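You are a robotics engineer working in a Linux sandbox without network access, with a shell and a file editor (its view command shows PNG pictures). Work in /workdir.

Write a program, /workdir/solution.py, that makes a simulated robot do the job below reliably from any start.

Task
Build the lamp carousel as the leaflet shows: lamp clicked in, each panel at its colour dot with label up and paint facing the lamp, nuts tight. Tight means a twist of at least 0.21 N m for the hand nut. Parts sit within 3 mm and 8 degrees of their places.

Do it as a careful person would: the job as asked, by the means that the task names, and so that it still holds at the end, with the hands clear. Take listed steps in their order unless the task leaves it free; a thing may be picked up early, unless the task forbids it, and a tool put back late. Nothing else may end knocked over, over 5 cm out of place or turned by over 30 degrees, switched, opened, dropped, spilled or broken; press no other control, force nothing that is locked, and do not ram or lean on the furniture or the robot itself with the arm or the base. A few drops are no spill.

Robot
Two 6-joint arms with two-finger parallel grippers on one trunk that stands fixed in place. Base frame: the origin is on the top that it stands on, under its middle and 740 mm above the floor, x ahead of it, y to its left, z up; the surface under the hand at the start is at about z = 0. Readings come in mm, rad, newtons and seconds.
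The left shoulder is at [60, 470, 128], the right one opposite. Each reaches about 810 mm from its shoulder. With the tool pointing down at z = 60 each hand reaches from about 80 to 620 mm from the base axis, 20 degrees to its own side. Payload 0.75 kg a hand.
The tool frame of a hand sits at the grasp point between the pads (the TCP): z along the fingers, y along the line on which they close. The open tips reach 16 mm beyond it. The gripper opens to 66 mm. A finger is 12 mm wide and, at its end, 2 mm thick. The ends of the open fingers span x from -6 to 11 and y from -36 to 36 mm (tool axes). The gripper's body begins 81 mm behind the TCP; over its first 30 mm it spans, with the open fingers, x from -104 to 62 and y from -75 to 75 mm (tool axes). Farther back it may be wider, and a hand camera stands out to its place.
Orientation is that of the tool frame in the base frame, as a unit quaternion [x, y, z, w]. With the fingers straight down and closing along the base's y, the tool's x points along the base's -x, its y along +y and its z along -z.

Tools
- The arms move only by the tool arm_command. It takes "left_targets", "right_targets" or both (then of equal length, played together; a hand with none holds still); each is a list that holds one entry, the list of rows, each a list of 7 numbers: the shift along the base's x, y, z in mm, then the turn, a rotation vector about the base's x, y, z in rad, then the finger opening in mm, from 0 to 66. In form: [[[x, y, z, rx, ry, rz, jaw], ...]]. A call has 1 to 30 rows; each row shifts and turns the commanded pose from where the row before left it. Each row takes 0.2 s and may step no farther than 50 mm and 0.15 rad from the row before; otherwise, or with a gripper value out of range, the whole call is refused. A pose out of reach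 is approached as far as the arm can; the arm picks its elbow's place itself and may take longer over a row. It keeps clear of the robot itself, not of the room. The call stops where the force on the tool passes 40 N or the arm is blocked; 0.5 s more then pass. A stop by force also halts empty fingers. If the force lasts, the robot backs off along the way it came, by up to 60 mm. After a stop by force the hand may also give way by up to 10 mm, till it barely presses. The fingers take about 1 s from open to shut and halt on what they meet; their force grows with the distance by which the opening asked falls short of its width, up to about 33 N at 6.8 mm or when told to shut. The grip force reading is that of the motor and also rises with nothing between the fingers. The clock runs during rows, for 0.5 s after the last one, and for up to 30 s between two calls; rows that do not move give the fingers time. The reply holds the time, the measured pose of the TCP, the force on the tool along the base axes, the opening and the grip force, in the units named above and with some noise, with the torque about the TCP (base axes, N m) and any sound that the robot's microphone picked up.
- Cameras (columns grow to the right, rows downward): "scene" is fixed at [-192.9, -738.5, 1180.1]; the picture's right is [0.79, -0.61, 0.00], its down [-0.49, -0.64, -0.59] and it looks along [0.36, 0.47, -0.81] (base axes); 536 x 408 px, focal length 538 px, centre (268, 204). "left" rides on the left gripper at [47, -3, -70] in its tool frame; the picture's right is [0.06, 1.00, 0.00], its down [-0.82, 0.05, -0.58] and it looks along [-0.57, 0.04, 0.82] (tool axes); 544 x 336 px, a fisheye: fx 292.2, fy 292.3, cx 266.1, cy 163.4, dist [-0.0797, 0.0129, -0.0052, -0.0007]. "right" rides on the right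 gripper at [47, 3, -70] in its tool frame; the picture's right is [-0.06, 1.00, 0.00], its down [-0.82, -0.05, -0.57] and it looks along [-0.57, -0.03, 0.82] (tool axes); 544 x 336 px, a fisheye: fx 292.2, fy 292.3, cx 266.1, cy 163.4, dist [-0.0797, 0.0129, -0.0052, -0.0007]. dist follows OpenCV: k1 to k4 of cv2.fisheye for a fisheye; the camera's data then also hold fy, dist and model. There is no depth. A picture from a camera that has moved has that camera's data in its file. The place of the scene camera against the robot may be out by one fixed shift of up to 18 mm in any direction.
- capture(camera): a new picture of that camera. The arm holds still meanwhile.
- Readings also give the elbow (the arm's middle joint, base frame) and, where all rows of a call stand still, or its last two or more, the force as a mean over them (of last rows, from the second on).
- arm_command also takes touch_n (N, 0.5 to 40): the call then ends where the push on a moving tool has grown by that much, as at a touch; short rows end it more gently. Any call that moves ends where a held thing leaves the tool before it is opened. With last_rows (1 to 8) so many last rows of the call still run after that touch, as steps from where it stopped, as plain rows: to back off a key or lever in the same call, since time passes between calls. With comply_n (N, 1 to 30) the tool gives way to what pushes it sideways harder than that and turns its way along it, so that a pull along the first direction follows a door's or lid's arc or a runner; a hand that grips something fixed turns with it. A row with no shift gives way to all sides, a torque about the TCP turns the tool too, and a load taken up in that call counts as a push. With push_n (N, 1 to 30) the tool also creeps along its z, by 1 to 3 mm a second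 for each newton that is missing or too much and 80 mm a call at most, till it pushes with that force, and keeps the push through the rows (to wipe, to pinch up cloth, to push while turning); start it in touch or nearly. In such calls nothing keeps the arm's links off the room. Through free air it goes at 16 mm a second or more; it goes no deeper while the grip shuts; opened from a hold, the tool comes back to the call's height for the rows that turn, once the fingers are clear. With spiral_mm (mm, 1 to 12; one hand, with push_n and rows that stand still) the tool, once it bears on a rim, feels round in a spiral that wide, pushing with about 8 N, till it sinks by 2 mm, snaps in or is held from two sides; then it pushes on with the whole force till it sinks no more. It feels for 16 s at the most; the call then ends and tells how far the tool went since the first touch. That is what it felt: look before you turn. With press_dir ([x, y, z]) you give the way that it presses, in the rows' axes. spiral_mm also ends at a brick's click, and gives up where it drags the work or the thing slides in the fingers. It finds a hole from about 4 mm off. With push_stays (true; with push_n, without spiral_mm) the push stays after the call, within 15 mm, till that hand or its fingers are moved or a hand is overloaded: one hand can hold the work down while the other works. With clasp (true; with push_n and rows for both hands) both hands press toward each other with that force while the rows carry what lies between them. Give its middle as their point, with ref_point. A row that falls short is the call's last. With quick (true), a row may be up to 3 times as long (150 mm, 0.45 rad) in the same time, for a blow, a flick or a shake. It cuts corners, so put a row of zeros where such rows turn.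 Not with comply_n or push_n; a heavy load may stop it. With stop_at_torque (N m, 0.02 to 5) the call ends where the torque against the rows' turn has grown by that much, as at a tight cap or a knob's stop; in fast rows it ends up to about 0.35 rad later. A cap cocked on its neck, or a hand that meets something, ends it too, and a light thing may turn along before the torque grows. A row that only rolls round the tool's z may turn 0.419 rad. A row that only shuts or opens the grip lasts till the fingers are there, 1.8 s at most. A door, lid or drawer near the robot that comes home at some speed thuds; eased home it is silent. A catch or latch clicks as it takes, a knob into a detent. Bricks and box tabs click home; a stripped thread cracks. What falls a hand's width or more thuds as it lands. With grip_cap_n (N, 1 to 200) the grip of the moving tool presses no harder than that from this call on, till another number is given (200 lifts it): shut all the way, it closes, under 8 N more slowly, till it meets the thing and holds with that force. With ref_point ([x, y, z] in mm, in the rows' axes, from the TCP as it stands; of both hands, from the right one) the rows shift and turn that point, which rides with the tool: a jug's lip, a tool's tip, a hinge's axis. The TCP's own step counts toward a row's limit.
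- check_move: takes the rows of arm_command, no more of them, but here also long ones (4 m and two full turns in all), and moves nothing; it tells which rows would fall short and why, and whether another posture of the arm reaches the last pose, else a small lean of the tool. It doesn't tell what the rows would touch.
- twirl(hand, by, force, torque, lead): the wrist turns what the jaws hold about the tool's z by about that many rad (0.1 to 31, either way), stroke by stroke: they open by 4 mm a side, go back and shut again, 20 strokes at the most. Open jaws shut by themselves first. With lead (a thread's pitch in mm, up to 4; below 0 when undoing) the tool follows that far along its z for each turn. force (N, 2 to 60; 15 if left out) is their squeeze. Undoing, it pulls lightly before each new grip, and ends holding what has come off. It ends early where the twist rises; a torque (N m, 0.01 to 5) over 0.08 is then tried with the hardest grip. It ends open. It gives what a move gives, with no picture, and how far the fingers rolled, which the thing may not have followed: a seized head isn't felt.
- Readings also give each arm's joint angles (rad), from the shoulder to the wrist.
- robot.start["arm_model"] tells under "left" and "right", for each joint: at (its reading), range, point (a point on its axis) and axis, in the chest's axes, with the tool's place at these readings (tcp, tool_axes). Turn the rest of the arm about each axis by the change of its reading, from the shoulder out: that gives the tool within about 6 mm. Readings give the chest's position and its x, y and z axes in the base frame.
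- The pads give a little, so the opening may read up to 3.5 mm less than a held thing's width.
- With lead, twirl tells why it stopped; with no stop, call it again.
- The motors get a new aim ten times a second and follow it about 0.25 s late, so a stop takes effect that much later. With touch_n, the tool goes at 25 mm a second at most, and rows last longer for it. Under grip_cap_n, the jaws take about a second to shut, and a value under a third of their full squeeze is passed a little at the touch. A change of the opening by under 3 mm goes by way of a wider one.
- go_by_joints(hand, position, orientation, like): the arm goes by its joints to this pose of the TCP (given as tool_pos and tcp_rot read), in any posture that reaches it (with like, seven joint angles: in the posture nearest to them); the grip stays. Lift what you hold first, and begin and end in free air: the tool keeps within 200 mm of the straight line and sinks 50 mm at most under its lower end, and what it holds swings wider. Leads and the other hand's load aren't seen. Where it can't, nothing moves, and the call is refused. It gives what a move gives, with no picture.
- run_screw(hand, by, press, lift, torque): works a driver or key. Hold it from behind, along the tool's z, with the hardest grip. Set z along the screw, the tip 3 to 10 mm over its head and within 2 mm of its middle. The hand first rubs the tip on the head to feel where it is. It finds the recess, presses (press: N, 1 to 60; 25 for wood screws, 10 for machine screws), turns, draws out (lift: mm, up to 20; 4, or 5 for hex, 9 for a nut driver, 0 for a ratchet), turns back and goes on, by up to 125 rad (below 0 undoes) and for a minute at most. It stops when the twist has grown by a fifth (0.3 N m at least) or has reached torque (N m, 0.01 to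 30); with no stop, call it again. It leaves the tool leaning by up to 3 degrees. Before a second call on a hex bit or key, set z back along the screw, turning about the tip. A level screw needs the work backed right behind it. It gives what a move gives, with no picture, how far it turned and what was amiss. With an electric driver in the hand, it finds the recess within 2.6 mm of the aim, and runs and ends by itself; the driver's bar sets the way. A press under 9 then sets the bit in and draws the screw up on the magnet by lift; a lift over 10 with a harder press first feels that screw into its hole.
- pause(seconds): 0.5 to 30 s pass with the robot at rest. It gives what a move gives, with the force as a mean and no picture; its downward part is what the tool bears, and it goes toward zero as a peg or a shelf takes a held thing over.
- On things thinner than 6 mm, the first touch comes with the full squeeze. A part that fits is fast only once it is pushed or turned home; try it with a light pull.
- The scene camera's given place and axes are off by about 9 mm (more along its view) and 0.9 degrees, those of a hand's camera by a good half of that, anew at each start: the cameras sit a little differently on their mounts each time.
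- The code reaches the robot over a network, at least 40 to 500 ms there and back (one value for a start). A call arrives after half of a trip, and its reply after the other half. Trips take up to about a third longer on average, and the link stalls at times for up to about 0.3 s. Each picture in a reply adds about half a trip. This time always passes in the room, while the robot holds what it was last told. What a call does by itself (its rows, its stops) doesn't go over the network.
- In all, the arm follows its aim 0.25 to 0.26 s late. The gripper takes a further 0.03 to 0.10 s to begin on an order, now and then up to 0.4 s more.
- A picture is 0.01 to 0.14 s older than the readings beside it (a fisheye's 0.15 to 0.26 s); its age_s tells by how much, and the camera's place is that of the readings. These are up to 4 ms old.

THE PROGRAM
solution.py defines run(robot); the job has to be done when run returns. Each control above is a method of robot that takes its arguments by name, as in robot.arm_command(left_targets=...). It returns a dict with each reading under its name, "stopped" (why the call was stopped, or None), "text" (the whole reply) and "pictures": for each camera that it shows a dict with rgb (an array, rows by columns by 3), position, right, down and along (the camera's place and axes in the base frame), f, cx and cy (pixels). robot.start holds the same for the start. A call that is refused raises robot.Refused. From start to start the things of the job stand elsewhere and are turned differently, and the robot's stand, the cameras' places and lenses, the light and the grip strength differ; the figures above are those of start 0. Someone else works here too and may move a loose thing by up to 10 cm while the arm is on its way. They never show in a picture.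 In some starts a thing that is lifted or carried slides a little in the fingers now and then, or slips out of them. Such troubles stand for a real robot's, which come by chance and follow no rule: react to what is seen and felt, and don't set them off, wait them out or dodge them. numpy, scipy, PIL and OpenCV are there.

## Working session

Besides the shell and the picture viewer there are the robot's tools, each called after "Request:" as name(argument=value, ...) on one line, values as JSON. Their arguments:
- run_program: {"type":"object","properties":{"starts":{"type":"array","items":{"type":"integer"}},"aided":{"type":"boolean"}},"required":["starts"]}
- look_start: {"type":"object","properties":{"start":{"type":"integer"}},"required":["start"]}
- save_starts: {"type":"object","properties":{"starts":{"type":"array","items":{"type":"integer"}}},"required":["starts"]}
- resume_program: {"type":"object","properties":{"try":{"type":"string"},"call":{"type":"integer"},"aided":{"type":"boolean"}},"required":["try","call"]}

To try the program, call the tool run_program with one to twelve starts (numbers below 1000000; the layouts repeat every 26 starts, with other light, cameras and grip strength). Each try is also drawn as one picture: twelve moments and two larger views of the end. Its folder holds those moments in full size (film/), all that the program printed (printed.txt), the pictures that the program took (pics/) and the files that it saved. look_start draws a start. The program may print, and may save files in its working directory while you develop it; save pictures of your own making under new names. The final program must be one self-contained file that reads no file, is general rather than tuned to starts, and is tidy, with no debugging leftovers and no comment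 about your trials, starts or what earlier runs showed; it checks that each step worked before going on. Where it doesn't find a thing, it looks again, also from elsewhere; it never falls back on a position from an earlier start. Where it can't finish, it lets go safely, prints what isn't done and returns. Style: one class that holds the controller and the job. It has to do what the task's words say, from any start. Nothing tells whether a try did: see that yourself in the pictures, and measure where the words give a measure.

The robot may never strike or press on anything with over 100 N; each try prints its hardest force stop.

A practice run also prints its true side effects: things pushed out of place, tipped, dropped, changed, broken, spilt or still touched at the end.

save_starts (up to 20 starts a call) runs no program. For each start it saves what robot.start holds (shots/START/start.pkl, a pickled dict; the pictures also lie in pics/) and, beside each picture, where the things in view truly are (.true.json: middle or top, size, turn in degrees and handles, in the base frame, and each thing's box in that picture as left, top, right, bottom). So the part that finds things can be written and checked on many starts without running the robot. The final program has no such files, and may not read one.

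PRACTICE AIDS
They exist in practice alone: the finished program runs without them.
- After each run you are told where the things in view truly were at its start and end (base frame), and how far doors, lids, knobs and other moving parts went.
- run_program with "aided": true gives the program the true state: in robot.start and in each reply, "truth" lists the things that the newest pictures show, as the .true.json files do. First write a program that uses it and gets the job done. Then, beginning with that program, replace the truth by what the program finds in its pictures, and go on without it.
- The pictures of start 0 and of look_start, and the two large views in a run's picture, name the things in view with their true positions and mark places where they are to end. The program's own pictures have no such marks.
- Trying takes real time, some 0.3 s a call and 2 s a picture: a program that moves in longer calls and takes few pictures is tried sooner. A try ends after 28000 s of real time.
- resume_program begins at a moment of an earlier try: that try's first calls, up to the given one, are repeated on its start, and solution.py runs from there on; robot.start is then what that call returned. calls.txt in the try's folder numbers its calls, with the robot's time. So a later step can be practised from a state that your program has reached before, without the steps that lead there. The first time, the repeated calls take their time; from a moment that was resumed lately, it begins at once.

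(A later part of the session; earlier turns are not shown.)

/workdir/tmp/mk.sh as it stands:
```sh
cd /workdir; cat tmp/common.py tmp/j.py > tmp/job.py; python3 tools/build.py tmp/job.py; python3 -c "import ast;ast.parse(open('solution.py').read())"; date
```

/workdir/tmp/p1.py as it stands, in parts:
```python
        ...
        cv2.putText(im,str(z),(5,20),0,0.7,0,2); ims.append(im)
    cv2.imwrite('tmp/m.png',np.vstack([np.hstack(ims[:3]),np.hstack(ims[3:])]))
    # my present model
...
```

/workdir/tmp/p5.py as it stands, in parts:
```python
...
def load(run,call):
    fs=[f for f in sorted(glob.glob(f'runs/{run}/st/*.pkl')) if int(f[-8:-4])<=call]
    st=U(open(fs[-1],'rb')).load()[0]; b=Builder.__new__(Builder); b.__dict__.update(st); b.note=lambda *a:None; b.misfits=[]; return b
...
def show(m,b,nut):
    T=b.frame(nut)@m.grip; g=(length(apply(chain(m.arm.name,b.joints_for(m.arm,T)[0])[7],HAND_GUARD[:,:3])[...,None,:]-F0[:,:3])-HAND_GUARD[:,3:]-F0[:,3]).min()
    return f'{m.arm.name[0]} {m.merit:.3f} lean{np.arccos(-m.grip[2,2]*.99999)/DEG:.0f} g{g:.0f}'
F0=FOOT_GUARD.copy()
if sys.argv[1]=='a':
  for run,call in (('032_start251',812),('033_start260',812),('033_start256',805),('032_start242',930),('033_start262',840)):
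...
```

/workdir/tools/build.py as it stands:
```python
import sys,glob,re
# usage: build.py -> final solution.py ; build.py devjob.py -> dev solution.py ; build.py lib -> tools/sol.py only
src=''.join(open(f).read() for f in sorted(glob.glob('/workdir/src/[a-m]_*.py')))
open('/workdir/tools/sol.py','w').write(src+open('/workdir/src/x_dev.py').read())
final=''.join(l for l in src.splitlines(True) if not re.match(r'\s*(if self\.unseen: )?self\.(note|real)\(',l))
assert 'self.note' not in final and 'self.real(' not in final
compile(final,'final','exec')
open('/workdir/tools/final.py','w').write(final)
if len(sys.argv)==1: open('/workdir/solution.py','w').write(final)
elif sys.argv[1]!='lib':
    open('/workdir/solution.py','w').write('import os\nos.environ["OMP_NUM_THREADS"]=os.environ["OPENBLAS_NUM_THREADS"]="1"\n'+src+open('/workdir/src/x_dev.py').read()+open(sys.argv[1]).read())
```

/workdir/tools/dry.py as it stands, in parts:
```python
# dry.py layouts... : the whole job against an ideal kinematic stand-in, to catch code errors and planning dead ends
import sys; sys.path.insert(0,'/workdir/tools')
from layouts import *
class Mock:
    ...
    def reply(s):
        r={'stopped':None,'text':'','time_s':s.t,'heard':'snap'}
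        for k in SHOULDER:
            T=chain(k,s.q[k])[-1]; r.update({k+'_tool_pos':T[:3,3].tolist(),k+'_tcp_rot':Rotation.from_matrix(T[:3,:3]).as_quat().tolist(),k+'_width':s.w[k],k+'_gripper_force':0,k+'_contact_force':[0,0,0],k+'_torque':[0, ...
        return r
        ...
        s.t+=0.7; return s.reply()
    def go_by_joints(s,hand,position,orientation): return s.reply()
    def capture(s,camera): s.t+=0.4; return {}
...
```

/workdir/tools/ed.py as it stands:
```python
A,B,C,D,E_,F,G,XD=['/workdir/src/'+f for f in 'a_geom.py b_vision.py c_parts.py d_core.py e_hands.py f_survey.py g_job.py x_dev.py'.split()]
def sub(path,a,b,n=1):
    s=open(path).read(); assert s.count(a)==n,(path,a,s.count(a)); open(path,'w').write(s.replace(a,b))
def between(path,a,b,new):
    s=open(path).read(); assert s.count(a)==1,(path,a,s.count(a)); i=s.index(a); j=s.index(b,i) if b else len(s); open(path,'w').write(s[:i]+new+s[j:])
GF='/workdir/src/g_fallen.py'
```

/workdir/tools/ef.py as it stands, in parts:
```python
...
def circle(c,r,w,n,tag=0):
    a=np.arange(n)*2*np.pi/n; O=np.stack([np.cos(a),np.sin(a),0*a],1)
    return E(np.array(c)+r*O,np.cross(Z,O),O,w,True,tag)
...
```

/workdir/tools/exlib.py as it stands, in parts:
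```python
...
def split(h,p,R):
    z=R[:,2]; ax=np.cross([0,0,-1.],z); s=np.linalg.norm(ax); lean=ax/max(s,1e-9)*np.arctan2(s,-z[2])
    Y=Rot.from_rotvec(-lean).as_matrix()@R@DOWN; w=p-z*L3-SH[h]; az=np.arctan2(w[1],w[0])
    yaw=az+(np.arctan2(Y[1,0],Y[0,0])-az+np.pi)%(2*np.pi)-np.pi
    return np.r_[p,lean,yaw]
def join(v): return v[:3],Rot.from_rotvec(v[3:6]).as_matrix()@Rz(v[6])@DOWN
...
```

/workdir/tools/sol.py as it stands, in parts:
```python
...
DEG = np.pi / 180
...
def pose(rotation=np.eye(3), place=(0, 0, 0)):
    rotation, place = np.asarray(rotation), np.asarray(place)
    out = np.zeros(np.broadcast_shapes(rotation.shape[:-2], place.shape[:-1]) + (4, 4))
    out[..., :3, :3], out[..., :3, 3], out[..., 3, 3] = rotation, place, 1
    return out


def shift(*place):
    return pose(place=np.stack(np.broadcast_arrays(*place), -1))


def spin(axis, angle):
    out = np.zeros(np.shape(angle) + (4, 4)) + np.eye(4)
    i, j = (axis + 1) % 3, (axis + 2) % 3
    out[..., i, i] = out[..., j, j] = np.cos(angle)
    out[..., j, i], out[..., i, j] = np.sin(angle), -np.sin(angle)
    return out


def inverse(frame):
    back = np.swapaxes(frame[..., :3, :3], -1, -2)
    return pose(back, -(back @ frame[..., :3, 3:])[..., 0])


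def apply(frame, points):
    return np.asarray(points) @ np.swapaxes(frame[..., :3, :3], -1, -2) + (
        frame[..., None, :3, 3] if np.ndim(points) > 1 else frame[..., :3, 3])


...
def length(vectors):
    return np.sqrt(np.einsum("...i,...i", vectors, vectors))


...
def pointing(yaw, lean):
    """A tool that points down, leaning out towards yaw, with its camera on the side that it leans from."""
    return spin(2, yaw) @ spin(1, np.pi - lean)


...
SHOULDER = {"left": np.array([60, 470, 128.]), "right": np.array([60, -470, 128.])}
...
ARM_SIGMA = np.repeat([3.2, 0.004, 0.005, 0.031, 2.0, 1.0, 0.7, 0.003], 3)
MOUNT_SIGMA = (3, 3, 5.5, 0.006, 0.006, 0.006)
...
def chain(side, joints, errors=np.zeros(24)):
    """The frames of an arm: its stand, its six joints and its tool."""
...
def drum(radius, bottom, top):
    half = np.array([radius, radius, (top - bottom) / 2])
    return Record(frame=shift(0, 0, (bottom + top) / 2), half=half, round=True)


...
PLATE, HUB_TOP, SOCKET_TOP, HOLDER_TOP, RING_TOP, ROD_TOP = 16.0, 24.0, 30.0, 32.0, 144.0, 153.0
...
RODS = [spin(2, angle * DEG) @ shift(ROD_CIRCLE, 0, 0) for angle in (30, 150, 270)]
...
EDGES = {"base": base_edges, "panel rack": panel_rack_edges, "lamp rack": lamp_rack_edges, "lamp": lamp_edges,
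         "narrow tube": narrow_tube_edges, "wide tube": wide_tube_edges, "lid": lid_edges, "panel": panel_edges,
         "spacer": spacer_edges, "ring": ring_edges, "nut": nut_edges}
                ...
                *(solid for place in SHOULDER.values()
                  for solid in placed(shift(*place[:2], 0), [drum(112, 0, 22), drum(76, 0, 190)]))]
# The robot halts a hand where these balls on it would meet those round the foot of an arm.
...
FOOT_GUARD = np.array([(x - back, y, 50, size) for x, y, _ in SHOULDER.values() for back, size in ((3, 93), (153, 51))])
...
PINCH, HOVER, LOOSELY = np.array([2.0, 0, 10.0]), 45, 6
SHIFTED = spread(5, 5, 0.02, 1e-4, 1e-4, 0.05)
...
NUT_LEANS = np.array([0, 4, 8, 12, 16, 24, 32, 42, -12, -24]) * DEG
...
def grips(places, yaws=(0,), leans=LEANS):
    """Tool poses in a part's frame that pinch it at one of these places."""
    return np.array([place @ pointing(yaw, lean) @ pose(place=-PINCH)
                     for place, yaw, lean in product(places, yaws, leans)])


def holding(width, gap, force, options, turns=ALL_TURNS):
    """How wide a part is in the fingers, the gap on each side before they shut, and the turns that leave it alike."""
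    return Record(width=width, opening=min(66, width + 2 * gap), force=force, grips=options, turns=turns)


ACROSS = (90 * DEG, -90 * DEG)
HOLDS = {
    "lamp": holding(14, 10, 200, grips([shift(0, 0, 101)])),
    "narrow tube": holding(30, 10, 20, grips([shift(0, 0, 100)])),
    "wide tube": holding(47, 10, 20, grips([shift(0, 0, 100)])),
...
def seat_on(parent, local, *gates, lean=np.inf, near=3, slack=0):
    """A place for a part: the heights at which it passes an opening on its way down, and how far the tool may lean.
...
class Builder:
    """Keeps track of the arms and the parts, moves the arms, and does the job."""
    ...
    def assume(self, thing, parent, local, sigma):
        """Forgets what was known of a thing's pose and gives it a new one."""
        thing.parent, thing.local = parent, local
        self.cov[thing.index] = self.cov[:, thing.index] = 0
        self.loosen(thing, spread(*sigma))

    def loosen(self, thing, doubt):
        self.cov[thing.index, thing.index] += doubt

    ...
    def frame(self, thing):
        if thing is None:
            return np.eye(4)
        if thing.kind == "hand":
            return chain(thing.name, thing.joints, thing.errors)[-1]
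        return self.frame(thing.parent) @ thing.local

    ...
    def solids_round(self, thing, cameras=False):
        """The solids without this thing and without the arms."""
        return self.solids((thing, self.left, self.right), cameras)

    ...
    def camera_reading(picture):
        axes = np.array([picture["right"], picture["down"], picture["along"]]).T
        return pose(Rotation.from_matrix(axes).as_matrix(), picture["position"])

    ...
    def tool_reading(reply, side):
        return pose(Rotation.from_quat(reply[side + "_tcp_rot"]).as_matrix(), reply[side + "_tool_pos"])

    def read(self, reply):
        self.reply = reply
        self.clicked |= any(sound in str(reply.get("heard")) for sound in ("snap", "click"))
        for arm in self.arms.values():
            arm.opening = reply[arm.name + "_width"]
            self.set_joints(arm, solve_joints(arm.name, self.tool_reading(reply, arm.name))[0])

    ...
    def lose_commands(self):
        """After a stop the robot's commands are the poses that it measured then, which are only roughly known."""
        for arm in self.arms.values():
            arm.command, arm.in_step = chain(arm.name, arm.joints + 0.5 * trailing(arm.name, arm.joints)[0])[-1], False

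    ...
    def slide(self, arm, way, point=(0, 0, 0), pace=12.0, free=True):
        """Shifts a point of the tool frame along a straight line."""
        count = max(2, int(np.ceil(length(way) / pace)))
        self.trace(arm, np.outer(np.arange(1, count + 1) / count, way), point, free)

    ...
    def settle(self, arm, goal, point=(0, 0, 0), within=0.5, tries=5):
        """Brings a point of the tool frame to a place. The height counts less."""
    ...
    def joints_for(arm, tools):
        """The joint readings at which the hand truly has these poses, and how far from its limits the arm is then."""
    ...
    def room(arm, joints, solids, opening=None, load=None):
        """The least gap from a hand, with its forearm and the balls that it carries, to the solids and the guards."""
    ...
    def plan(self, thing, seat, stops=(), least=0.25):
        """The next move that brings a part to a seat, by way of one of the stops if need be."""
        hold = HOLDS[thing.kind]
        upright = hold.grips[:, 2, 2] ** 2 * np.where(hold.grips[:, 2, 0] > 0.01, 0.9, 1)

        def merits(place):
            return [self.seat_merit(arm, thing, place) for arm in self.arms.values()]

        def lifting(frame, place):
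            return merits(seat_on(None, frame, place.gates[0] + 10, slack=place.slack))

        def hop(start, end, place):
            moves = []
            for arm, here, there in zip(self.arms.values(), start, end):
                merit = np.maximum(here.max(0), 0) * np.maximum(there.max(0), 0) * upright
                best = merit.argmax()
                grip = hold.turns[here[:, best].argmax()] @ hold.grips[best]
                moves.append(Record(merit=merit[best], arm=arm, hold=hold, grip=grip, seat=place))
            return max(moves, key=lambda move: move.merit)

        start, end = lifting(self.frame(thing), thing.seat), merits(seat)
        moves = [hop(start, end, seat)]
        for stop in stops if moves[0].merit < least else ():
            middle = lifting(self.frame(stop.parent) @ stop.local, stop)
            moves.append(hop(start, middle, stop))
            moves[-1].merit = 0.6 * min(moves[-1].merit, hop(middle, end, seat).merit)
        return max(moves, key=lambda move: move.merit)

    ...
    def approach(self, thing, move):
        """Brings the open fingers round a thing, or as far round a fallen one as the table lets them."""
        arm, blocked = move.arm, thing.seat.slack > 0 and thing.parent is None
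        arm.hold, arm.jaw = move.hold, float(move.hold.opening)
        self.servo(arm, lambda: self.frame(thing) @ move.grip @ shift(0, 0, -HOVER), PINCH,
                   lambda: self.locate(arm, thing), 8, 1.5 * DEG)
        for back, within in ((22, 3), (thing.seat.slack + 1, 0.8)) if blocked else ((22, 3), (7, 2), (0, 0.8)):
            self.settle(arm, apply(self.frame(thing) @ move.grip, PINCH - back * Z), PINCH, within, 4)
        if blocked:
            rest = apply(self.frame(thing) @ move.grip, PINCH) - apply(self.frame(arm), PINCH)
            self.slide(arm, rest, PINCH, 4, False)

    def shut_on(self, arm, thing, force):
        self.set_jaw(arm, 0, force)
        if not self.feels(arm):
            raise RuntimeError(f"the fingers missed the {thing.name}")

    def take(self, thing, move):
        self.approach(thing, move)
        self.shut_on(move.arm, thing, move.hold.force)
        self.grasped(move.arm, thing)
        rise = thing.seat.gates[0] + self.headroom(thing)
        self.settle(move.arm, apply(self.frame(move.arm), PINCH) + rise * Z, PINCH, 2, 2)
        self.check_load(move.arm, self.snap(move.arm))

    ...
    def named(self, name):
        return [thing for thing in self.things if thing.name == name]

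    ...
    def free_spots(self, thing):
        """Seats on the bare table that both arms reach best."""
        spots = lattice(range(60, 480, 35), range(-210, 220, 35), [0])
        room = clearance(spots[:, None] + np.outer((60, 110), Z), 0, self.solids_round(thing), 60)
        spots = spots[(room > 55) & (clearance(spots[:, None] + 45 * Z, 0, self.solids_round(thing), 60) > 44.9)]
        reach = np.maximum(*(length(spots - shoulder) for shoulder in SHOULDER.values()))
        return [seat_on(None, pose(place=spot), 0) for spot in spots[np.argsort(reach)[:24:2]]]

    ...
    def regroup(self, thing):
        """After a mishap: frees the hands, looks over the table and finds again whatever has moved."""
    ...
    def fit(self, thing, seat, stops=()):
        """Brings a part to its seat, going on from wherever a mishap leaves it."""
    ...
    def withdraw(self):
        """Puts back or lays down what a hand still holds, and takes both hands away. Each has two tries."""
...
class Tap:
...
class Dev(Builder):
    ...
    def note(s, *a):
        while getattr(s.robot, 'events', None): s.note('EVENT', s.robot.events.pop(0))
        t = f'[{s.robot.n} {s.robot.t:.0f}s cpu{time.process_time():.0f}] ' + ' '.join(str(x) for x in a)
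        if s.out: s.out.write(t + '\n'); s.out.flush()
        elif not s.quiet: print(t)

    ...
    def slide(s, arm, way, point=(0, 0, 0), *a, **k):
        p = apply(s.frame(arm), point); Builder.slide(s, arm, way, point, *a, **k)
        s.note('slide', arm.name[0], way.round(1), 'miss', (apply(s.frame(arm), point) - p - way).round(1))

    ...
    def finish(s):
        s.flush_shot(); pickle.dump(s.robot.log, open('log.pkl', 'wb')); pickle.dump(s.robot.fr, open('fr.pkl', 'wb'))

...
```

```bash
cd /workdir && cat > tmp/p6.py <<'EOF'
import sys; sys.path.insert(0,'/workdir/tools')
from dry import *
import json,glob,os
fs=sorted(glob.glob('runs/039_start327/pics/*right.json'),key=lambda f:int(os.path.basename(f).split('_')[0]))
C=[]
for f in fs:
    d=json.load(open(f)); n=int(os.path.basename(f).split('_')[0]); R=np.array([d['right'],d['down'],d['along']]); p=np.array(d['position'])
    K=np.array([[d['f'],0,d['cx']],[0,d['fy'],d['cy']],[0,0,1]]); pr=lambda P,R=R,p=p,K=K,d=d:cv2.fisheye.projectPoints(((np.array(P,float).reshape(-1,3)-p)@R.T)[None],np.zeros(3),np.zeros(3),K,np.array(d['dist']))[0][0]
    v=R@(np.array([65,-357,8])-p)
    if n>940 and n<1060: print(n,p.round(),end='; ')
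    if n>900 and v[2]>0.85*length(v): C.append((length(v),f,pr))
ims=[]
for _,f,pr in sorted(C,key=lambda c:c[0])[:12:2]:
    im=cv2.imread(f[:-4]+'png'); im=(255*(im/255)**0.55).astype(np.uint8); im=cv2.resize(im,None,fx=3,fy=3,interpolation=cv2.INTER_CUBIC)
    a=(np.arange(9)*45+22.5)*DEG
    for r,z,c in((103,0,(0,0,255)),(103,10,(0,255,255))):
        P=np.c_[60+r*np.cos(a),-470+r*np.sin(a),z+0*a]; cv2.polylines(im,[(pr(P)*3+1).astype(np.int32)],False,c,1)
    c=(pr([65,-357,16])[0]*3+1).astype(int); cv2.circle(im,tuple(c),3,(255,0,255),-1)
    im=cv2.copyMakeBorder(im,300,300,300,300,0)[c[1]:c[1]+600,c[0]:c[0]+600].copy(); cv2.putText(im,f[-15:],(5,20),0,0.6,(0,255,255),2); ims.append(im)
cv2.imwrite('tmp/m.png',np.vstack([np.hstack(ims[:3]),np.hstack(ims[3:6])]))
EOF
python3 tmp/p6.py; echo; grep "=== nut" runs/033_start275/dev.txt; python3 - <<'EOF'
L=[l.split() for l in open('/workdir/runs/039_start327/calls.txt')]
L=[l for l in L if l[0].isdigit()]
print([(b[0],b[1],round(float(b[1])-float(a[1]))) for a,b in zip(L,L[1:]) if float(b[1])-float(a[1])>9 and int(b[0])>800])
print(''.join(l[3][0] for l in L[900:1060]))
EOF
grep -n '"nut"' src/c_parts.py | cut -c1-170; sed -n 200,352p src/e_hands.py
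```

```text
948 [ 426. -156.  236.]; 955 [ 430. -157.  236.]; 963 [ 425. -157.  236.]; 969 [ 360. -188.  232.]; 975 [ 386. -191.  233.]; 982 [ 354. -181.  267.]; 984 [  70. -331.  134.]; 998 [ 225. -465.  409.]; 1000 [  81. -307.  399.]; 1002 [ 280. -222.  398.]; 1004 [ 357. -279.  409.]; 1007 [  57. -279.  303.]; 1010 [ 268. -283.  298.]; 1012 [-121. -416.  248.]; 1014 [ 108. -301.  397.]; 1016 [-101. -357.  260.]; 1021 [ 225. -438.  254.]; 1028 [  28. -379.  223.]; 1042 [ 368. -423.  403.]; 1044 [  46. -274.  398.]; 1046 [ 137. -130.  398.]; 1048 [ 235. -395.  405.]; 1051 [  32. -328.  309.]; 1054 [ 248. -256.  316.]; 
[616 1018s cpu54] === nut right merit 0.006 lean 0 relay [-0.97 -0.26 11.  ]
[633 1054s cpu56] === nut left merit 0.01 lean 12 final [ 0.97  0.26 11.  ]
[744 1293s cpu58] === nut right merit 0.51 lean 0 final [-0.26 -0.97 11.  ]
[847 1511s cpu60] === nut right merit 0.508 lean 0 final [-0.5  -0.87 11.  ]
[('958', '1610.8', 12), ('964', '1628.5', 11)]
aaaaacaaaaacaaaaaacacaacacacacaaacacacacaacaacacacacacaacacacacaaaacacacacaacacacacaacaacacaaacacacacaacacacacaaacaacacaacacacacaacacacacaacacaacaaacacacacaacac
32:    "nut": [drum(7.3, 0, 5), drum(13, 5, 16)],
131:         "spacer": spacer_edges, "ring": ring_edges, "nut": nut_edges}
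173:    "nut": ([("black", circles([8], [12], 8)), ("mat", circles([23], [4]))], (0, 1, 1)),
177:           "spacer": "blue", "ring": "red", "nut": "black"}
178:MIDDLE = {"lamp": 60, "narrow tube": 57, "wide tube": 57, "lid": 12, "panel": 60, "spacer": 61, "ring": 3, "nut": 10.5}
179:EITHER_WAY_UP, SQUAT = ("narrow tube", "wide tube", "spacer", "ring"), ("lid", "nut")
195:    tip, roll = (3 if kind in SQUAT else 1) * turn, {"panel": turn, "nut": 0.2, "ring": turn}.get(kind, 1e-4)
242:    "nut": holding(26, 9, 200, grips([shift(-1, 0, 11)], leans=NUT_LEANS)),
251:    heights = {"lamp": (21, 101), "lid": [12], "nut": [11], "ring": [2]}.get(kind, all_along)
297:STANDS_ALONE = ("narrow tube", "wide tube", "lid", "nut")
299:         "orange panel", "green panel", "purple panel", *["spacer"] * 3, "ring", *["nut"] * 3, "last look"]
    def grasped(self, arm, thing):
        """The fingers have centred a part between them, and turned it to lie along their pads."""
        arm.held, self.unseen, thin = thing, 0, arm.hold.width < 5
        self.attach(thing, arm)
        pinch, across = apply(inverse(thing.local), PINCH), thing.local[1, :3]
        middle = pinch * (0, thin, 1) + 85 * unit(pinch * (1, 1, 0)) * (thing.kind == "ring")
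        self.loosen(thing, self.play(arm, 0.6, 1.5, 0.012, 0.03) + (thing.kind == "nut") * spread(1, 1, 1, 0, 0, 0.1))
        axes = [Z] + [np.cross(Z, X if thin else unit(middle * (1, 1, 0)))] * (thin or thing.kind == "ring")
        slopes = np.array([np.r_[across, np.cross(middle, across)]]
                          + [np.r_[0, 0, 0, np.cross(axis, across)] for axis in axes])
        miss = np.array([apply(thing.local, middle)[1]] + [axis @ across for axis in axes])
        sigma = [0.25] + [0.003 if thin else 0.012] * len(axes)
        self.constrain(thing, arm, np.linalg.lstsq(slopes, -miss, rcond=None)[0], slopes, sigma)

    def centre(self, arm):
        """Forgets what pictures have told of a held part, in case one of them was misread."""
        self.assume(arm.held, arm, arm.held.local, np.zeros(6))
        self.loosen(arm.held, tumbled(arm.held.kind, 2, 0.02))
        self.grasped(arm, arm.held)

    @staticmethod
    def play(arm, along, across, pitch, roll):
        """Doubt about a held part: shifts along and across the pads, and turns within them and against them."""
        if arm.hold.width < 5:
            across, roll = 0.15 * min(across, 1.5), 0.15 * min(roll, 0.03)
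        about = adjoint(inverse(arm.held.local) @ pose(place=PINCH))
        return about @ spread(along, across, along, roll, pitch, roll) @ about.T

    def notice_slide(self, arm, shot):
        """Looks whether a long part has slid down in the fingers. Only its ends show that, and not edge-on."""
        if MIDDLE[arm.held.kind] < 50 or shot.arm is arm and arm.hold.width < 5:
            return
        down = np.r_[-self.frame(arm.held)[2, :3], 0, 0, 0]
        slack = 10 ** 2 * np.outer(down, down) + self.play(arm, 1, 0.2, 0.02, 0.003)
        here, lower = self.match(shot, arm.held), self.match(shot, arm.held, slack)
        if here and lower.share > 0.6 and lower.score > here.score + 5 and lower.twist @ down > 3:
            self.note("SLID", arm.held.name, round(lower.twist @ down, 1))
            self.loosen(arm.held, slack)

    def check_load(self, arm, shot):
        """Finds a held part in a picture. It may have slid or swung; of a small one, only the near camera tells."""
        if not self.feels(arm):
            raise RuntimeError(f"the {arm.held.name} has slipped out")
        self.loosen(arm.held, self.play(arm, 0.15, 0.1, 0.002, 0.001))
        self.notice_slide(arm, shot)
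        near = shot.arm is arm or arm.held.kind not in SQUAT
        for least, slack in SLIPS if near else SLIPS[:1]:
            found = self.see(shot, arm.held, least, self.play(arm, *slack) if near else None)
            if found is not False:
                break
        self.unseen = 0 if found else self.unseen + (found is False)
        if self.unseen: self.note("UNSEEN", self.unseen, arm.held.name)
        if self.unseen > 3:
            raise RuntimeError(f"the {arm.held.name} doesn't show in the hand")

    def look_over(self, arm, seat, lookers):
        """Finds a held part and what it is to go on in new pictures."""
        found = []
        for looker in lookers:
            shot = self.snap(looker)
            if seat.parent is not None:
                found.append(self.see(shot, seat.parent, 0.45, SHIFTED))
            if seat.parent is not None and arm.held.kind == "nut":
                found.append(self.see(shot, *self.named("ring")))
            self.check_load(arm, shot)
        if False in found and not any(found):
            raise RuntimeError(f"the {seat.parent.name} isn't where it was")

    def put(self, arm, seat):
        """Lets the part in a hand down into a seat while the other hand watches. Returns its pose there."""
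        thing, helper = arm.held, self.other(arm)
        merit = self.seat_merit(arm, thing, seat, inverse(thing.local)[None])
        local = seat.local @ HOLDS[thing.kind].turns[merit.argmax()]

        def goal(height):
            return self.frame(seat.parent) @ shift(0, 0, height) @ local @ inverse(thing.local)

        def aim(gate, views):
            for view in range(views):
                if view == 0 or np.linalg.eigvalsh(self.doubt(thing, seat.parent)[:2, :2])[-1] > 0.5 ** 2:
                    body = SWEEP if thing.kind == "nut" else hand_solids(arm.opening)
                    self.watch(helper, thing, seat.parent, placed(goal(0), body))
                    self.look_over(arm, seat, [helper])
            self.servo(arm, lambda: goal(gate + 5), thing.local[:3, 3],
                       lambda: self.look_over(arm, seat, (arm, helper)), 2.5, DEG)

        if not self.travel(arm, goal(seat.gates[0] + self.headroom(thing)), optional=True):
            self.travel(arm, goal(seat.gates[0] + self.headroom(thing) / 2))
        self.look_over(arm, seat, [arm])
        if seat.parent is None:
            self.lower(arm, local, seat, 12, 0)
            return local
        for gate, end in zip(seat.gates, [height + 8 for height in seat.gates[1:]] + [0]):
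            for attempt, feeler in enumerate(FEELERS):
                if attempt % 6 == 5:
                    self.centre(arm)
                aim(gate, 2 * (attempt == 0 or attempt % 3 == 2))
                aimed = local @ shift(*feeler, 0)
                self.settle(arm, apply(self.frame(seat.parent) @ aimed, (gate + 3) * Z), thing.local[:3, 3], 0.45)
                passed = self.lower(arm, aimed, seat, gate, end)
                if self.bites(arm) if thing.kind == "nut" else passed and (end or self.is_down(arm, aimed, seat)):
                    break
                self.loosen(thing, self.play(arm, 0.7, 0.2, 0.01, 0.003))
                self.slide(arm, (gate + 6 - self.height_over(thing, seat)) * Z, thing.local[:3, 3], free=False)
            else:
                raise RuntimeError(f"the {thing.name} doesn't go in")
        return local

    def height_over(self, thing, seat):
        return (inverse(seat.local) @ self.relative(thing, seat.parent))[2, 3]

    def lower(self, arm, local, seat, gate, end):
        """Lets a part down past a gate, in steps so short that it only leans if it catches. Tells whether it passed."""
        thing = arm.held
        for height in [gate - depth for depth in (3, 8, 17, 45, 85) if gate - depth > end + 2] + [end]:
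            lever = 0.7 * (gate - height) * Z
            point = apply(thing.local, lever)
            for _ in range(2):
                goal = apply(self.frame(seat.parent) @ local, lever + height * Z)
                self.slide(arm, goal - apply(self.frame(arm), point), point, 6, False)
                self.note("lower", height, to_twist(inverse(local) @ self.relative(thing, seat.parent)) * np.repeat([1, 1 / DEG], 3), self.reply[arm.name + "_contact_force"])
                if self.height_over(thing, seat) < height + {0: seat.near, gate - 3: 5}.get(height, 3):
                    break
            else:
                return False
        return True

    def is_down(self, arm, local, seat):
        """Looks whether a part has truly gone down, and not just slid up in the fingers, and helps it on."""
        for _ in range(3):
            self.loosen(arm.held, self.play(arm, 0.7, 0.2, 0.005, 0.003))
            self.look_over(arm, seat, (arm, self.other(arm)))
            self.note("down?", to_twist(inverse(local) @ self.relative(arm.held, seat.parent)) * np.repeat([1, 1 / DEG], 3))
            if self.unseen > 1 or length(self.relative(arm.held, seat.parent)[:2, 2]) > 7 * DEG:
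                break
            if self.height_over(arm.held, seat) < seat.near:
                return True
            if not self.lower(arm, local, seat, 0, 0):
                break
        return False

    def release(self, arm, seat, local):
        """Lets go of a part. A panel is first held loosely until it has come to rest."""
        thing = arm.held
        if thing.kind == "panel":
            self.set_jaw(arm, LOOSELY)
            self.send(arm, [arm.command] * 6, free=False)
        self.set_jaw(arm, min(arm.hold.opening, arm.hold.width + 10))
        arm.held, thing.seat = None, seat
        on_table = (2, 2, 0.02, 1e-4, 1e-4, 0.2 if thing.kind == "nut" else 0.03)
        self.assume(thing, seat.parent, local, (0.6, 0.6, 0.6, 0.01, 0.02, 0.015) if seat.parent else on_table)
        self.slide(arm, -35 * self.frame(arm)[:3, 2], PINCH)
```

View /workdir/tmp/m.png

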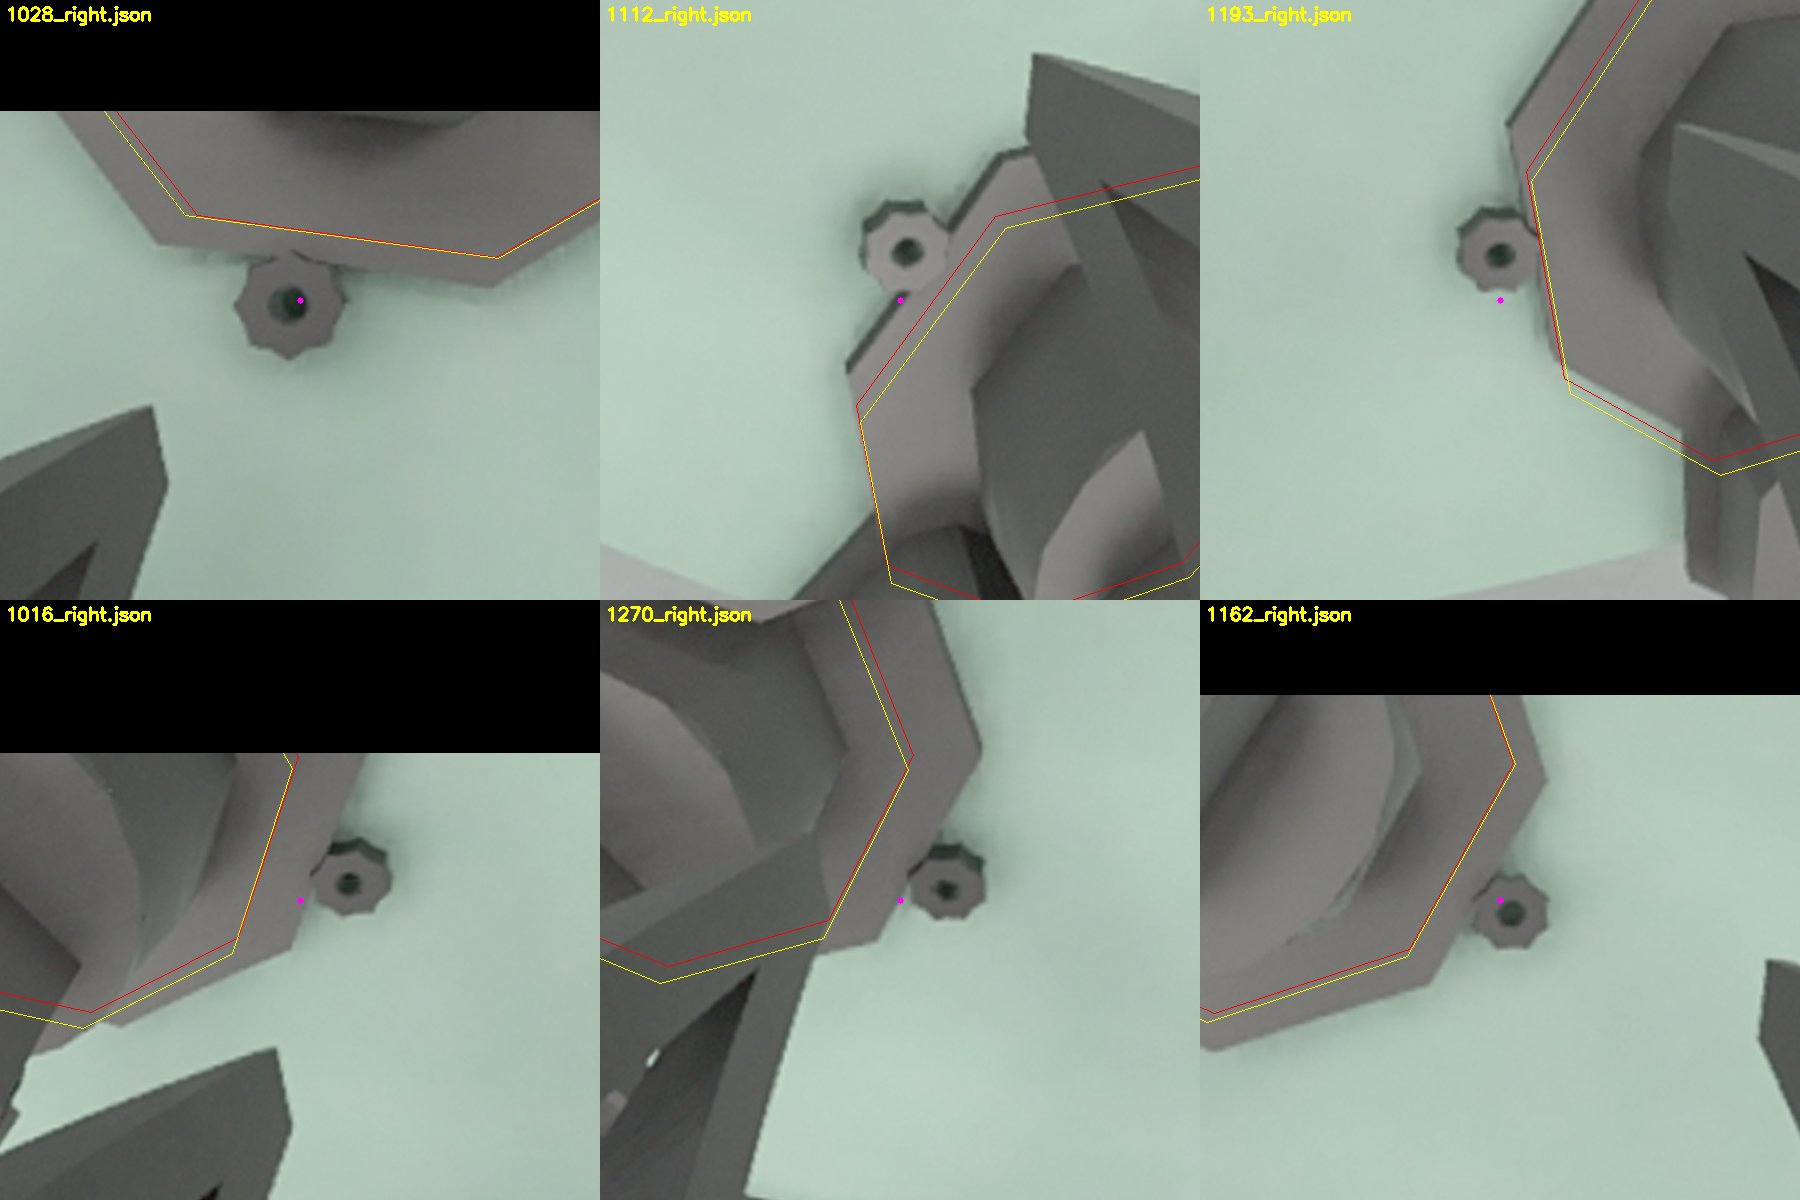

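```bash
cd /workdir && cat > tmp/e.py <<'EOF'
from ed import *
sub(C,'drum(112, 0, 22), drum(76, 0, 190)','drum(108, 0, 9), drum(76, 0, 190)')
sub(C,'''    "nut": holding(26, 9, 200, grips([shift(-1, 0, 11)], leans=NUT_LEANS)),
''','''    "nut": holding(26, 9, 200, np.vstack([grips([shift(-1, 0, 11)], leans=NUT_LEANS), SHALLOW_GRIPS])),
''')
sub(C,'''ACROSS = (90 * DEG, -90 * DEG)
''','''ACROSS = (90 * DEG, -90 * DEG)
# Of a nut that lies against something, the fingers only reach the near half.
SHALLOW_GRIPS = grips([shift(-back, 0, 11.5) for back in (4, 6.5, 9)], leans=(42 * DEG, 50 * DEG))
''')
between(E_,'''        for back, within in ((22, 3), (thing.seat.slack + 1, 0.8))''','''    def shut_on''','''        steps = ((22, 3), (thing.seat.slack + 1, 0.8)) if blocked else ((22, 3), (7, 2), (0, 0.8))
        goal = self.frame(thing) @ move.grip
        try:
            for back, within in steps:
                self.settle(arm, apply(goal, PINCH - back * Z), PINCH, within, 4)
            if blocked:
                self.slide(arm, apply(goal, PINCH) - apply(self.frame(arm), PINCH), PINCH, 4, False)
        except RuntimeError:
            # Where the robot halts the hand a little short, the grip still does for setting a part down elsewhere.
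            near = length(apply(goal, PINCH) - apply(self.frame(arm), PINCH)) < 6
            if self.reply["stopped"] or not (near and move.seat and move.seat.parent is None):
                raise

''')
sub(E_,'''        self.settle(move.arm, apply(self.frame(move.arm), PINCH) + rise * Z, PINCH, 2, 2)
''','''        back = -0.4 * (thing.kind == "nut") * self.frame(move.arm)[:3, 2] * (1, 1, 0)
        self.settle(move.arm, apply(self.frame(move.arm), PINCH) + rise * (Z + back), PINCH, 2, 2)
''')
EOF
PYTHONPATH=tools:$PYTHONPATH python3 tmp/e.py && python3 tools/build.py lib; grep -n "self.approach(\|self.take(" src/*.py; python3 - <<'EOF'
import glob,os
L=[l.split() for l in open('/workdir/runs/039_start327/calls.txt')]; C=[l[0] for l in L if l[0].isdigit() and l[3].startswith('capture')]
P=sorted({int(os.path.basename(f).split('_')[0]) for f in glob.glob('/workdir/runs/039_start327/pics/*.png')})[1:]
print(len(C),len(P),[(p,c) for p,c in zip(P,C) if 975<=p<=1000])
EOF
python3 - <<'EOF'
import re
s=open('/workdir/tmp/p5.py').read()
s=s[:s.index("if sys.argv[1]=='a'")]+'''
b=load('033_start275',853); nut=min(b.named('nut'),key=lambda n:length(b.frame(n)[:2,3]-(60,-470))); print(b.frame(nut)[:3,3],b.right.held,b.to_do,b.move.seat.local[:3,3],(b.frame(b.base)@b.move.seat.local)[:3,3]); S=b.move.seat
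for sl in (0,8):
  for a,r in ((87,113),(87,110),(87,116),(45,113),(130,113),(110,121),(145,117),(140,125)):
    nut.local=shift(60+r*np.cos(a*DEG),-470+r*np.sin(a*DEG),0); nut.seat=seat_on(None,nut.local,30*(sl>0),slack=sl)
    m=b.plan(nut,S,b.free_spots(nut)); print(sl,a,r,show(m,b,nut),apply(m.grip,PINCH).round(1),m.seat.local[:3,3],flush=True)
'''
open('/workdir/tmp/p7.py','w').write(s)
EOF
timeout 100 python3 tmp/p7.py
```

```text
src/e_hands.py:191:        self.approach(thing, move)
src/e_hands.py:392:            self.approach(panel, move)
src/e_hands.py:484:            self.approach(nut, move)
src/g_fallen.py:271:                    self.approach(thing, move)
src/g_job.py:33:            self.take(thing, self.move)
362 362 [(975, '912'), (982, '919'), (984, '921'), (987, '924'), (989, '926'), (991, '928'), (993, '930'), (998, '934'), (1000, '936')]
[  80.3  -289.19   -0.  ] None ['nut', 'last look'] [ 80.54  46.5  150.  ] [ 382.9  -145.58  150.  ]
0 87 113 l 0.000 lean0 g165 [-1.  0. 11.] [ 80.54  46.5  150.  ]
0 87 110 l 0.000 lean0 g165 [-1.  0. 11.] [ 80.54  46.5  150.  ]
0 87 116 l 0.000 lean0 g165 [-1.  0. 11.] [ 80.54  46.5  150.  ]
0 45 113 l 0.000 lean0 g173 [-1.  0. 11.] [ 80.54  46.5  150.  ]
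0 130 113 l 0.000 lean0 g170 [-1.  0. 11.] [ 80.54  46.5  150.  ]
0 110 121 l 0.000 lean0 g166 [-1.  0. 11.] [ 80.54  46.5  150.  ]
0 145 117 l 0.000 lean0 g173 [-1.  0. 11.] [ 80.54  46.5  150.  ]
0 140 125 l 0.000 lean0 g174 [-1.  0. 11.] [ 80.54  46.5  150.  ]
8 87 113 l 0.000 lean0 g165 [-1.  0. 11.] [ 80.54  46.5  150.  ]
8 87 110 l 0.000 lean0 g165 [-1.  0. 11.] [ 80.54  46.5  150.  ]
8 87 116 l 0.000 lean0 g165 [-1.  0. 11.] [ 80.54  46.5  150.  ]
8 45 113 l 0.000 lean0 g173 [-1.  0. 11.] [ 80.54  46.5  150.  ]
8 130 113 l 0.000 lean0 g170 [-1.  0. 11.] [ 80.54  46.5  150.  ]
8 110 121 r 0.093 lean24 g2 [ 0.3 -1.  11. ] [ 130. -105.    0.]
8 145 117 l 0.000 lean0 g173 [-1.  0. 11.] [ 80.54  46.5  150.  ]
8 140 125 r 0.004 lean50 g-2 [ 0.   9.  11.5] [  95. -105.    0.]
```

```bash
cd /workdir && python3 - <<'EOF'
s=open('/workdir/tmp/p7.py').read()
s=s[:s.index("for sl in")]+'''
nut.local=shift(65,-357,0); arm=b.right; sol_=b.solids_round(nut)
print('err',(chain('right',arm.joints,arm.errors)[-1]-chain('right',arm.joints)[-1])[:3,2:].round(2).T)
for e in (1,0):
 arm.errors*=e
 for lean in (32,42,50):
  for yaw in (-90,-105,-120,-135):
    T=nut.local@spin(2,yaw*DEG)@shift(-6.5,0,11.5)@pointing(0,lean*DEG)@pose(place=-PINCH); TT=np.array([T,T@shift(0,0,-45),shift(0,0,18)@T])
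    q,m=b.joints_for(arm,TT); r=b.room(arm,q,sol_,36); FOOT_GUARD[:,2]=-900; r0=b.room(arm,q,sol_,36); FOOT_GUARD[:,2]=50
    print(lean,yaw,q[0].round(2),m.round(),r.round(1),r0.round(1))
'''
open('/workdir/tmp/p8.py','w').write(s)
EOF
timeout 100 python3 tmp/p8.py
```

```text
[  80.3  -289.19   -0.  ] None ['nut', 'last look'] [ 80.54  46.5  150.  ] [ 382.9  -145.58  150.  ]
err [[-0.03 -0.   -0.  ]
 [-0.69 -2.57  1.7 ]]
32 -90 [ 1.57 -0.03  2.53 -0.04  1.19 -3.13] [-18. -18. -18.] [-2.9 21.2 -2.9] [-2.9 21.2 -2.9]
32 -105 [ 1.44 -0.03  2.54  0.03  1.19 -3.04] [-9. -9. -9.] [-5.4 18.7 -5.4] [-5.4 18.7 -5.4]
32 -120 [ 1.31 -0.05  2.56  0.11  1.17 -2.96] [-1. -0.  0.] [-10.   13.  -10.5] [-10.  13. -10.]
32 -135 [ 1.17 -0.08  2.59  0.18  1.15 -2.88] [7. 8. 9.] [-15.5   5.2 -17.3] [-11.9   7.7 -11.9]
42 -90 [ 1.57  0.12  2.45 -0.04  1.3  -3.13] [-18. -18. -18.] [ 2.2 30.   0.3] [ 3.  30.  17.5]
42 -105 [ 1.42  0.12  2.45  0.04  1.3  -3.06] [-11. -11. -11.] [ 0.2 28.8 -1.6] [ 2.2 30.  15.3]
42 -120 [ 1.28  0.1   2.48  0.12  1.28 -3.  ] [-5. -4. -4.] [-5.9 21.7 -7.9] [ 0.5 30.  12.7]
42 -135 [ 1.13  0.08  2.51  0.2   1.26 -2.94] [1. 3. 3.] [-13.   12.6 -15.1] [-2.6 30.   8.7]
50 -90 [ 1.57  0.24  2.38 -0.04  1.39 -3.13] [-18. -18. -18.] [ 3.  30.   2.3] [ 3.  30.  16.6]
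50 -105 [ 1.41  0.24  2.39  0.04  1.38 -3.07] [-12. -12. -12.] [ 2.5 30.   0.4] [ 2.5 30.  14.6]
50 -120 [ 1.26  0.22  2.41  0.12  1.37 -3.02] [-7. -6. -6.] [-3.8 27.5 -6.1] [-0.2 30.  12.4]
50 -135 [ 1.1   0.2   2.45  0.2   1.34 -2.97] [-2. -1. -0.] [-11.1  17.9 -13.5] [-2.5 30.  12. ]
32 -90 [ 1.55 -0.04  2.53 -0.01  1.2   3.13] [-18. -18. -18.] [-2.9 21.2 -3.7] [-2.9 21.2 -2.9]
32 -105 [ 1.42 -0.04  2.54  0.06  1.2  -3.07] [-12. -12. -12.] [-5.4 18.7 -5.8] [-5.4 18.7 -5.4]
32 -120 [ 1.28 -0.05  2.56  0.13  1.19 -2.99] [-4. -3. -3.] [-10.   13.  -10.8] [-10.  13. -10.]
32 -135 [ 1.15 -0.08  2.59  0.21  1.17 -2.91] [4. 5. 6.] [-14.8   6.  -16.5] [-11.9   7.7 -11.9]
42 -90 [ 1.55  0.11  2.44 -0.01  1.32  3.13] [-18. -18. -18.] [ 1.1 29.9 -0.6] [ 3.  30.  17.5]
42 -105 [ 1.4   0.11  2.45  0.07  1.31 -3.09] [-14. -13. -13.] [-0.9 27.9 -2.6] [ 2.2 30.  15.3]
42 -120 [ 1.26  0.1   2.47  0.14  1.3  -3.02] [-7. -7. -6.] [-5.9 22.  -7.7] [ 0.5 30.  12.7]
42 -135 [ 1.11  0.07  2.51  0.22  1.27 -2.96] [-1. -0.  0.] [-11.8  13.9 -13.7] [-2.6 30.   8.7]
50 -90 [ 1.55  0.23  2.38 -0.01  1.4   3.13] [-18. -18. -18.] [ 3.  30.   1.7] [ 3.  30.  16.6]
50 -105 [ 1.4   0.23  2.38  0.07  1.4  -3.1 ] [-15. -14. -14.] [ 1.7 30.  -0.3] [ 2.5 30.  14.6]
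50 -120 [ 1.24  0.22  2.41  0.15  1.38 -3.04] [-9. -8. -8.] [-3.5 28.1 -5.5] [-0.2 30.  12.4]
50 -135 [ 1.08  0.19  2.45  0.23  1.36 -3.  ] [-5. -3. -3.] [ -9.5  19.6 -11.6] [-2.5 30.  12. ]
```

```bash
cd /workdir && cat > tmp/e.py <<'EOF'
from ed import *
sub(C,'grips([shift(-back, 0, 11.5) for back in (4, 6.5, 9)], leans=(42 * DEG, 50 * DEG))','grips([shift(-back, 0, 11) for back in (4, 6.5, 9)], leans=(-32 * DEG, -38 * DEG))')
sub(E_,'''        upright = hold.grips[:, 2, 2] ** 2 * np.where(hold.grips[:, 2, 0] > 0.01, 0.9, 1)
''','''        upright = hold.grips[:, 2, 2] ** 2 * np.where(hold.grips[:, 2, 0] > 0.01, 0.9, 1)
        if thing.kind == "nut":
            upright /= length(apply(hold.grips, PINCH)[:, :2]) ** 2
''')
EOF
PYTHONPATH=tools:$PYTHONPATH python3 tmp/e.py && python3 tools/build.py lib; timeout 100 python3 tmp/p7.py; cat > tmp/j.py <<'EOF'
class U(pickle.Unpickler):
    def find_class(s, m, n):
        return globals()[n] if n in globals() and not m.startswith(('numpy', 'scipy')) else super().find_class(m, n)
def job(b):
    old = Builder.__new__(Builder); import glob
    old.__dict__.update(U(open([f for f in sorted(glob.glob('/workdir/runs/033_start275/st/*.pkl')) if int(f[-8:-4]) <= 853][-1], 'rb')).load()[0])
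    keep = {k: getattr(b, k) for k in ('robot', 'out', 'shot')}; b.__dict__.update(old.__dict__); b.__dict__.update(keep); b.nudged = False
    b.read(b.robot.start)
    for arm in b.arms.values():
        arm.errors[:] = 0; b.cov[arm.index] = 0; b.cov[:, arm.index] = 0; b.cov[arm.index, arm.index] = np.diag(ARM_SIGMA ** 2)
        pic = b.robot.capture(camera=arm.name); arm.mount = inverse(b.tool_reading(pic if arm.name + '_tool_pos' in pic else b.robot.start, arm.name)) @ b.camera_reading(pic['pictures'][arm.name])
        b.assume(arm.camera, arm, arm.mount, MOUNT_SIGMA)
    b.lose_commands()
    b.assume(b.base, None, shift(347, -64, 0) @ spin(2, 264 * DEG), (3, 3, .02, 1e-4, 1e-4, .02))
    nuts = sorted(b.named('nut'), key=lambda n: length(b.frame(n)[:2, 3] - (60, -470))); nut = nuts[0]
    seat = seat_on(b.base, min(RODS, key=lambda r: length((b.base.local @ r)[:2, 3] - (255, -53))) @ shift(0, 0, ROD_TOP - 3), 3, lean=7 * DEG)
    for n in nuts[1:]:
        if length((n.local - seat.local)[:2, 3]) < 10: n.local = shift(*b.move.seat.local[:2, 3], n.local[2, 3])
    for t in b.things:
        if t.parent is None and t.kind in EDGES: b.loosen(t, SHIFTED)
    b.regroup(nut); b.note('NUT', b.frame(nut)[:3, 3])
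    b.fit(nut, seat); b.withdraw()
def run(robot):
    st = dict(robot.start); st['pictures'] = {k: robot.capture(camera=k)['pictures'][k] for k in SHOULDER}
    t = Tap(robot); t.start = st
    b = Dev(t)
    try: job(b)
    except Exception: print(traceback.format_exc())
    b.finish()
EOF
bash tmp/mk.sh
```

```text
[  80.3  -289.19   -0.  ] None ['nut', 'last look'] [ 80.54  46.5  150.  ] [ 382.9  -145.58  150.  ]
0 87 113 l 0.000 lean0 g165 [-1.  0. 11.] [ 80.54  46.5  150.  ]
0 87 110 l 0.000 lean0 g165 [-1.  0. 11.] [ 80.54  46.5  150.  ]
0 87 116 l 0.000 lean0 g165 [-1.  0. 11.] [ 80.54  46.5  150.  ]
0 45 113 l 0.000 lean0 g173 [-1.  0. 11.] [ 80.54  46.5  150.  ]
0 130 113 l 0.000 lean0 g170 [-1.  0. 11.] [ 80.54  46.5  150.  ]
0 110 121 l 0.000 lean0 g166 [-1.  0. 11.] [ 80.54  46.5  150.  ]
0 145 117 l 0.000 lean0 g173 [-1.  0. 11.] [ 80.54  46.5  150.  ]
0 140 125 l 0.000 lean0 g174 [-1.  0. 11.] [ 80.54  46.5  150.  ]
8 87 113 l 0.000 lean0 g165 [-1.  0. 11.] [ 80.54  46.5  150.  ]
8 87 110 l 0.000 lean0 g165 [-1.  0. 11.] [ 80.54  46.5  150.  ]
8 87 116 l 0.000 lean0 g165 [-1.  0. 11.] [ 80.54  46.5  150.  ]
8 45 113 l 0.000 lean0 g173 [-1.  0. 11.] [ 80.54  46.5  150.  ]
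8 130 113 l 0.000 lean0 g170 [-1.  0. 11.] [ 80.54  46.5  150.  ]
8 110 121 r 0.093 lean24 g2 [ 0.3 -1.  11. ] [ 130. -105.    0.]
8 145 117 l 0.000 lean0 g173 [-1.  0. 11.] [ 80.54  46.5  150.  ]
8 140 125 r 0.005 lean38 g0 [ 2.  -3.5 11. ] [  95. -105.    0.]
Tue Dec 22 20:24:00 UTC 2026
```

Request:
resume_program(try="039_start327", call=921)

```text
start 327: the program ran to its end; ended at 2165 s after 269 calls; force stops 0; side effects: none; picture: runs/040_start327/film.png
truly, at the start (base frame, mm): carousel base middle [346.0, -65.0, 77.0], turned 172.0 degrees; red exposure panel middle [295.0, 198.0, 68.0], turned -96.0 degrees; yellow exposure panel middle [226.0, 267.0, 68.0], turned -96.0 degrees; blue exposure panel middle [213.0, 144.0, 68.0], turned -96.0 degrees; orange exposure panel middle [289.0, 136.0, 68.0], turned -96.0 degrees; green exposure panel middle [224.0, 205.0, 68.0], turned -96.0 degrees; purple exposure panel middle [301.0, 259.0, 68.0], turned -96.0 degrees; narrow filter tube middle [221.0, -449.0, 57.0], turned -77.0 degrees; wide filter tube middle [248.0, -379.0, 57.0], turned 96.0 degrees; filter lid middle [444.0, -342.0, 9.0], turned 32.0 degrees; spacer tube middle [335.0, -332.0, 67.0], turned -76.0 degrees; spacer tube middle [347.0, -382.0, 67.0], turned -76.0 degrees; spacer tube middle [359.0, -433.0, 67.0], turned -76.0 degrees; top ring middle [496.0, 228.0, 17.0], turned -95.0 degrees; xenon lamp middle [323.0, -281.0, 69.0], turned -76.0 degrees; hand nut middle [258.0, -234.0, 8.0], turned 83.0 degrees
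truly, at the end (base frame, mm): carousel base middle [347.0, -64.0, 77.0], turned 174.0 degrees; red exposure panel middle [275.0, -94.0, 76.0], turned 114.0 degrees; yellow exposure panel middle [339.0, -141.0, 76.0], turned 173.0 degrees; blue exposure panel middle [411.0, -109.0, 76.0], turned -126.0 degrees; orange exposure panel middle [418.0, -32.0, 76.0], turned -66.0 degrees; green exposure panel middle [355.0, 14.0, 76.0], turned -6.0 degrees; purple exposure panel middle [284.0, -17.0, 76.0], turned 54.0 degrees; wide filter tube middle [348.0, -63.0, 73.0], turned 120.0 degrees; filter lid middle [347.0, -63.0, 132.0], turned 26.0 degrees; spacer tube middle [402.0, 11.0, 77.0], turned 89.0 degrees; spacer tube middle [385.0, -148.0, 77.0], turned -82.0 degrees; spacer tube middle [255.0, -53.0, 77.0], turned 8.0 degrees; top ring middle [347.0, -63.0, 141.0], turned 174.0 degrees; hand nut middle [402.0, 11.0, 152.0], turned -177.0 degrees; hand nut middle [385.0, -149.0, 152.0], turned -47.0 degrees; hand nut middle [65.0, -357.0, 8.0], turned 143.0 degrees
Trying again: no grip brings the nut to its place.
Trying again: no grip brings the nut to its place.
Trying again: no grip brings the nut to its place.
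Trying again: no grip brings the nut to its place.
Trying again: no grip brings the nut to its place.
Trying again: no grip brings the nut to its place.
Trying again: no grip brings the nut to its place.
Trying again: no grip brings the nut to its place.
Trying again: no grip brings the nut to its place.
Trying again: no grip brings the nut to its place.
Traceback (most recent call last):
  File "solution.py", line 2714, in run
    try: job(b)
         ~~~^^^
  File "solution.py", line 2709, in job
    b.fit(nut, seat); b.withdraw()
    ~~~~~^^^^^^^^^^^
  File "solution.py", line 2476, in fit
    raise RuntimeError(f"gave up on the {thing.name}")
RuntimeError: gave up on the nut
```

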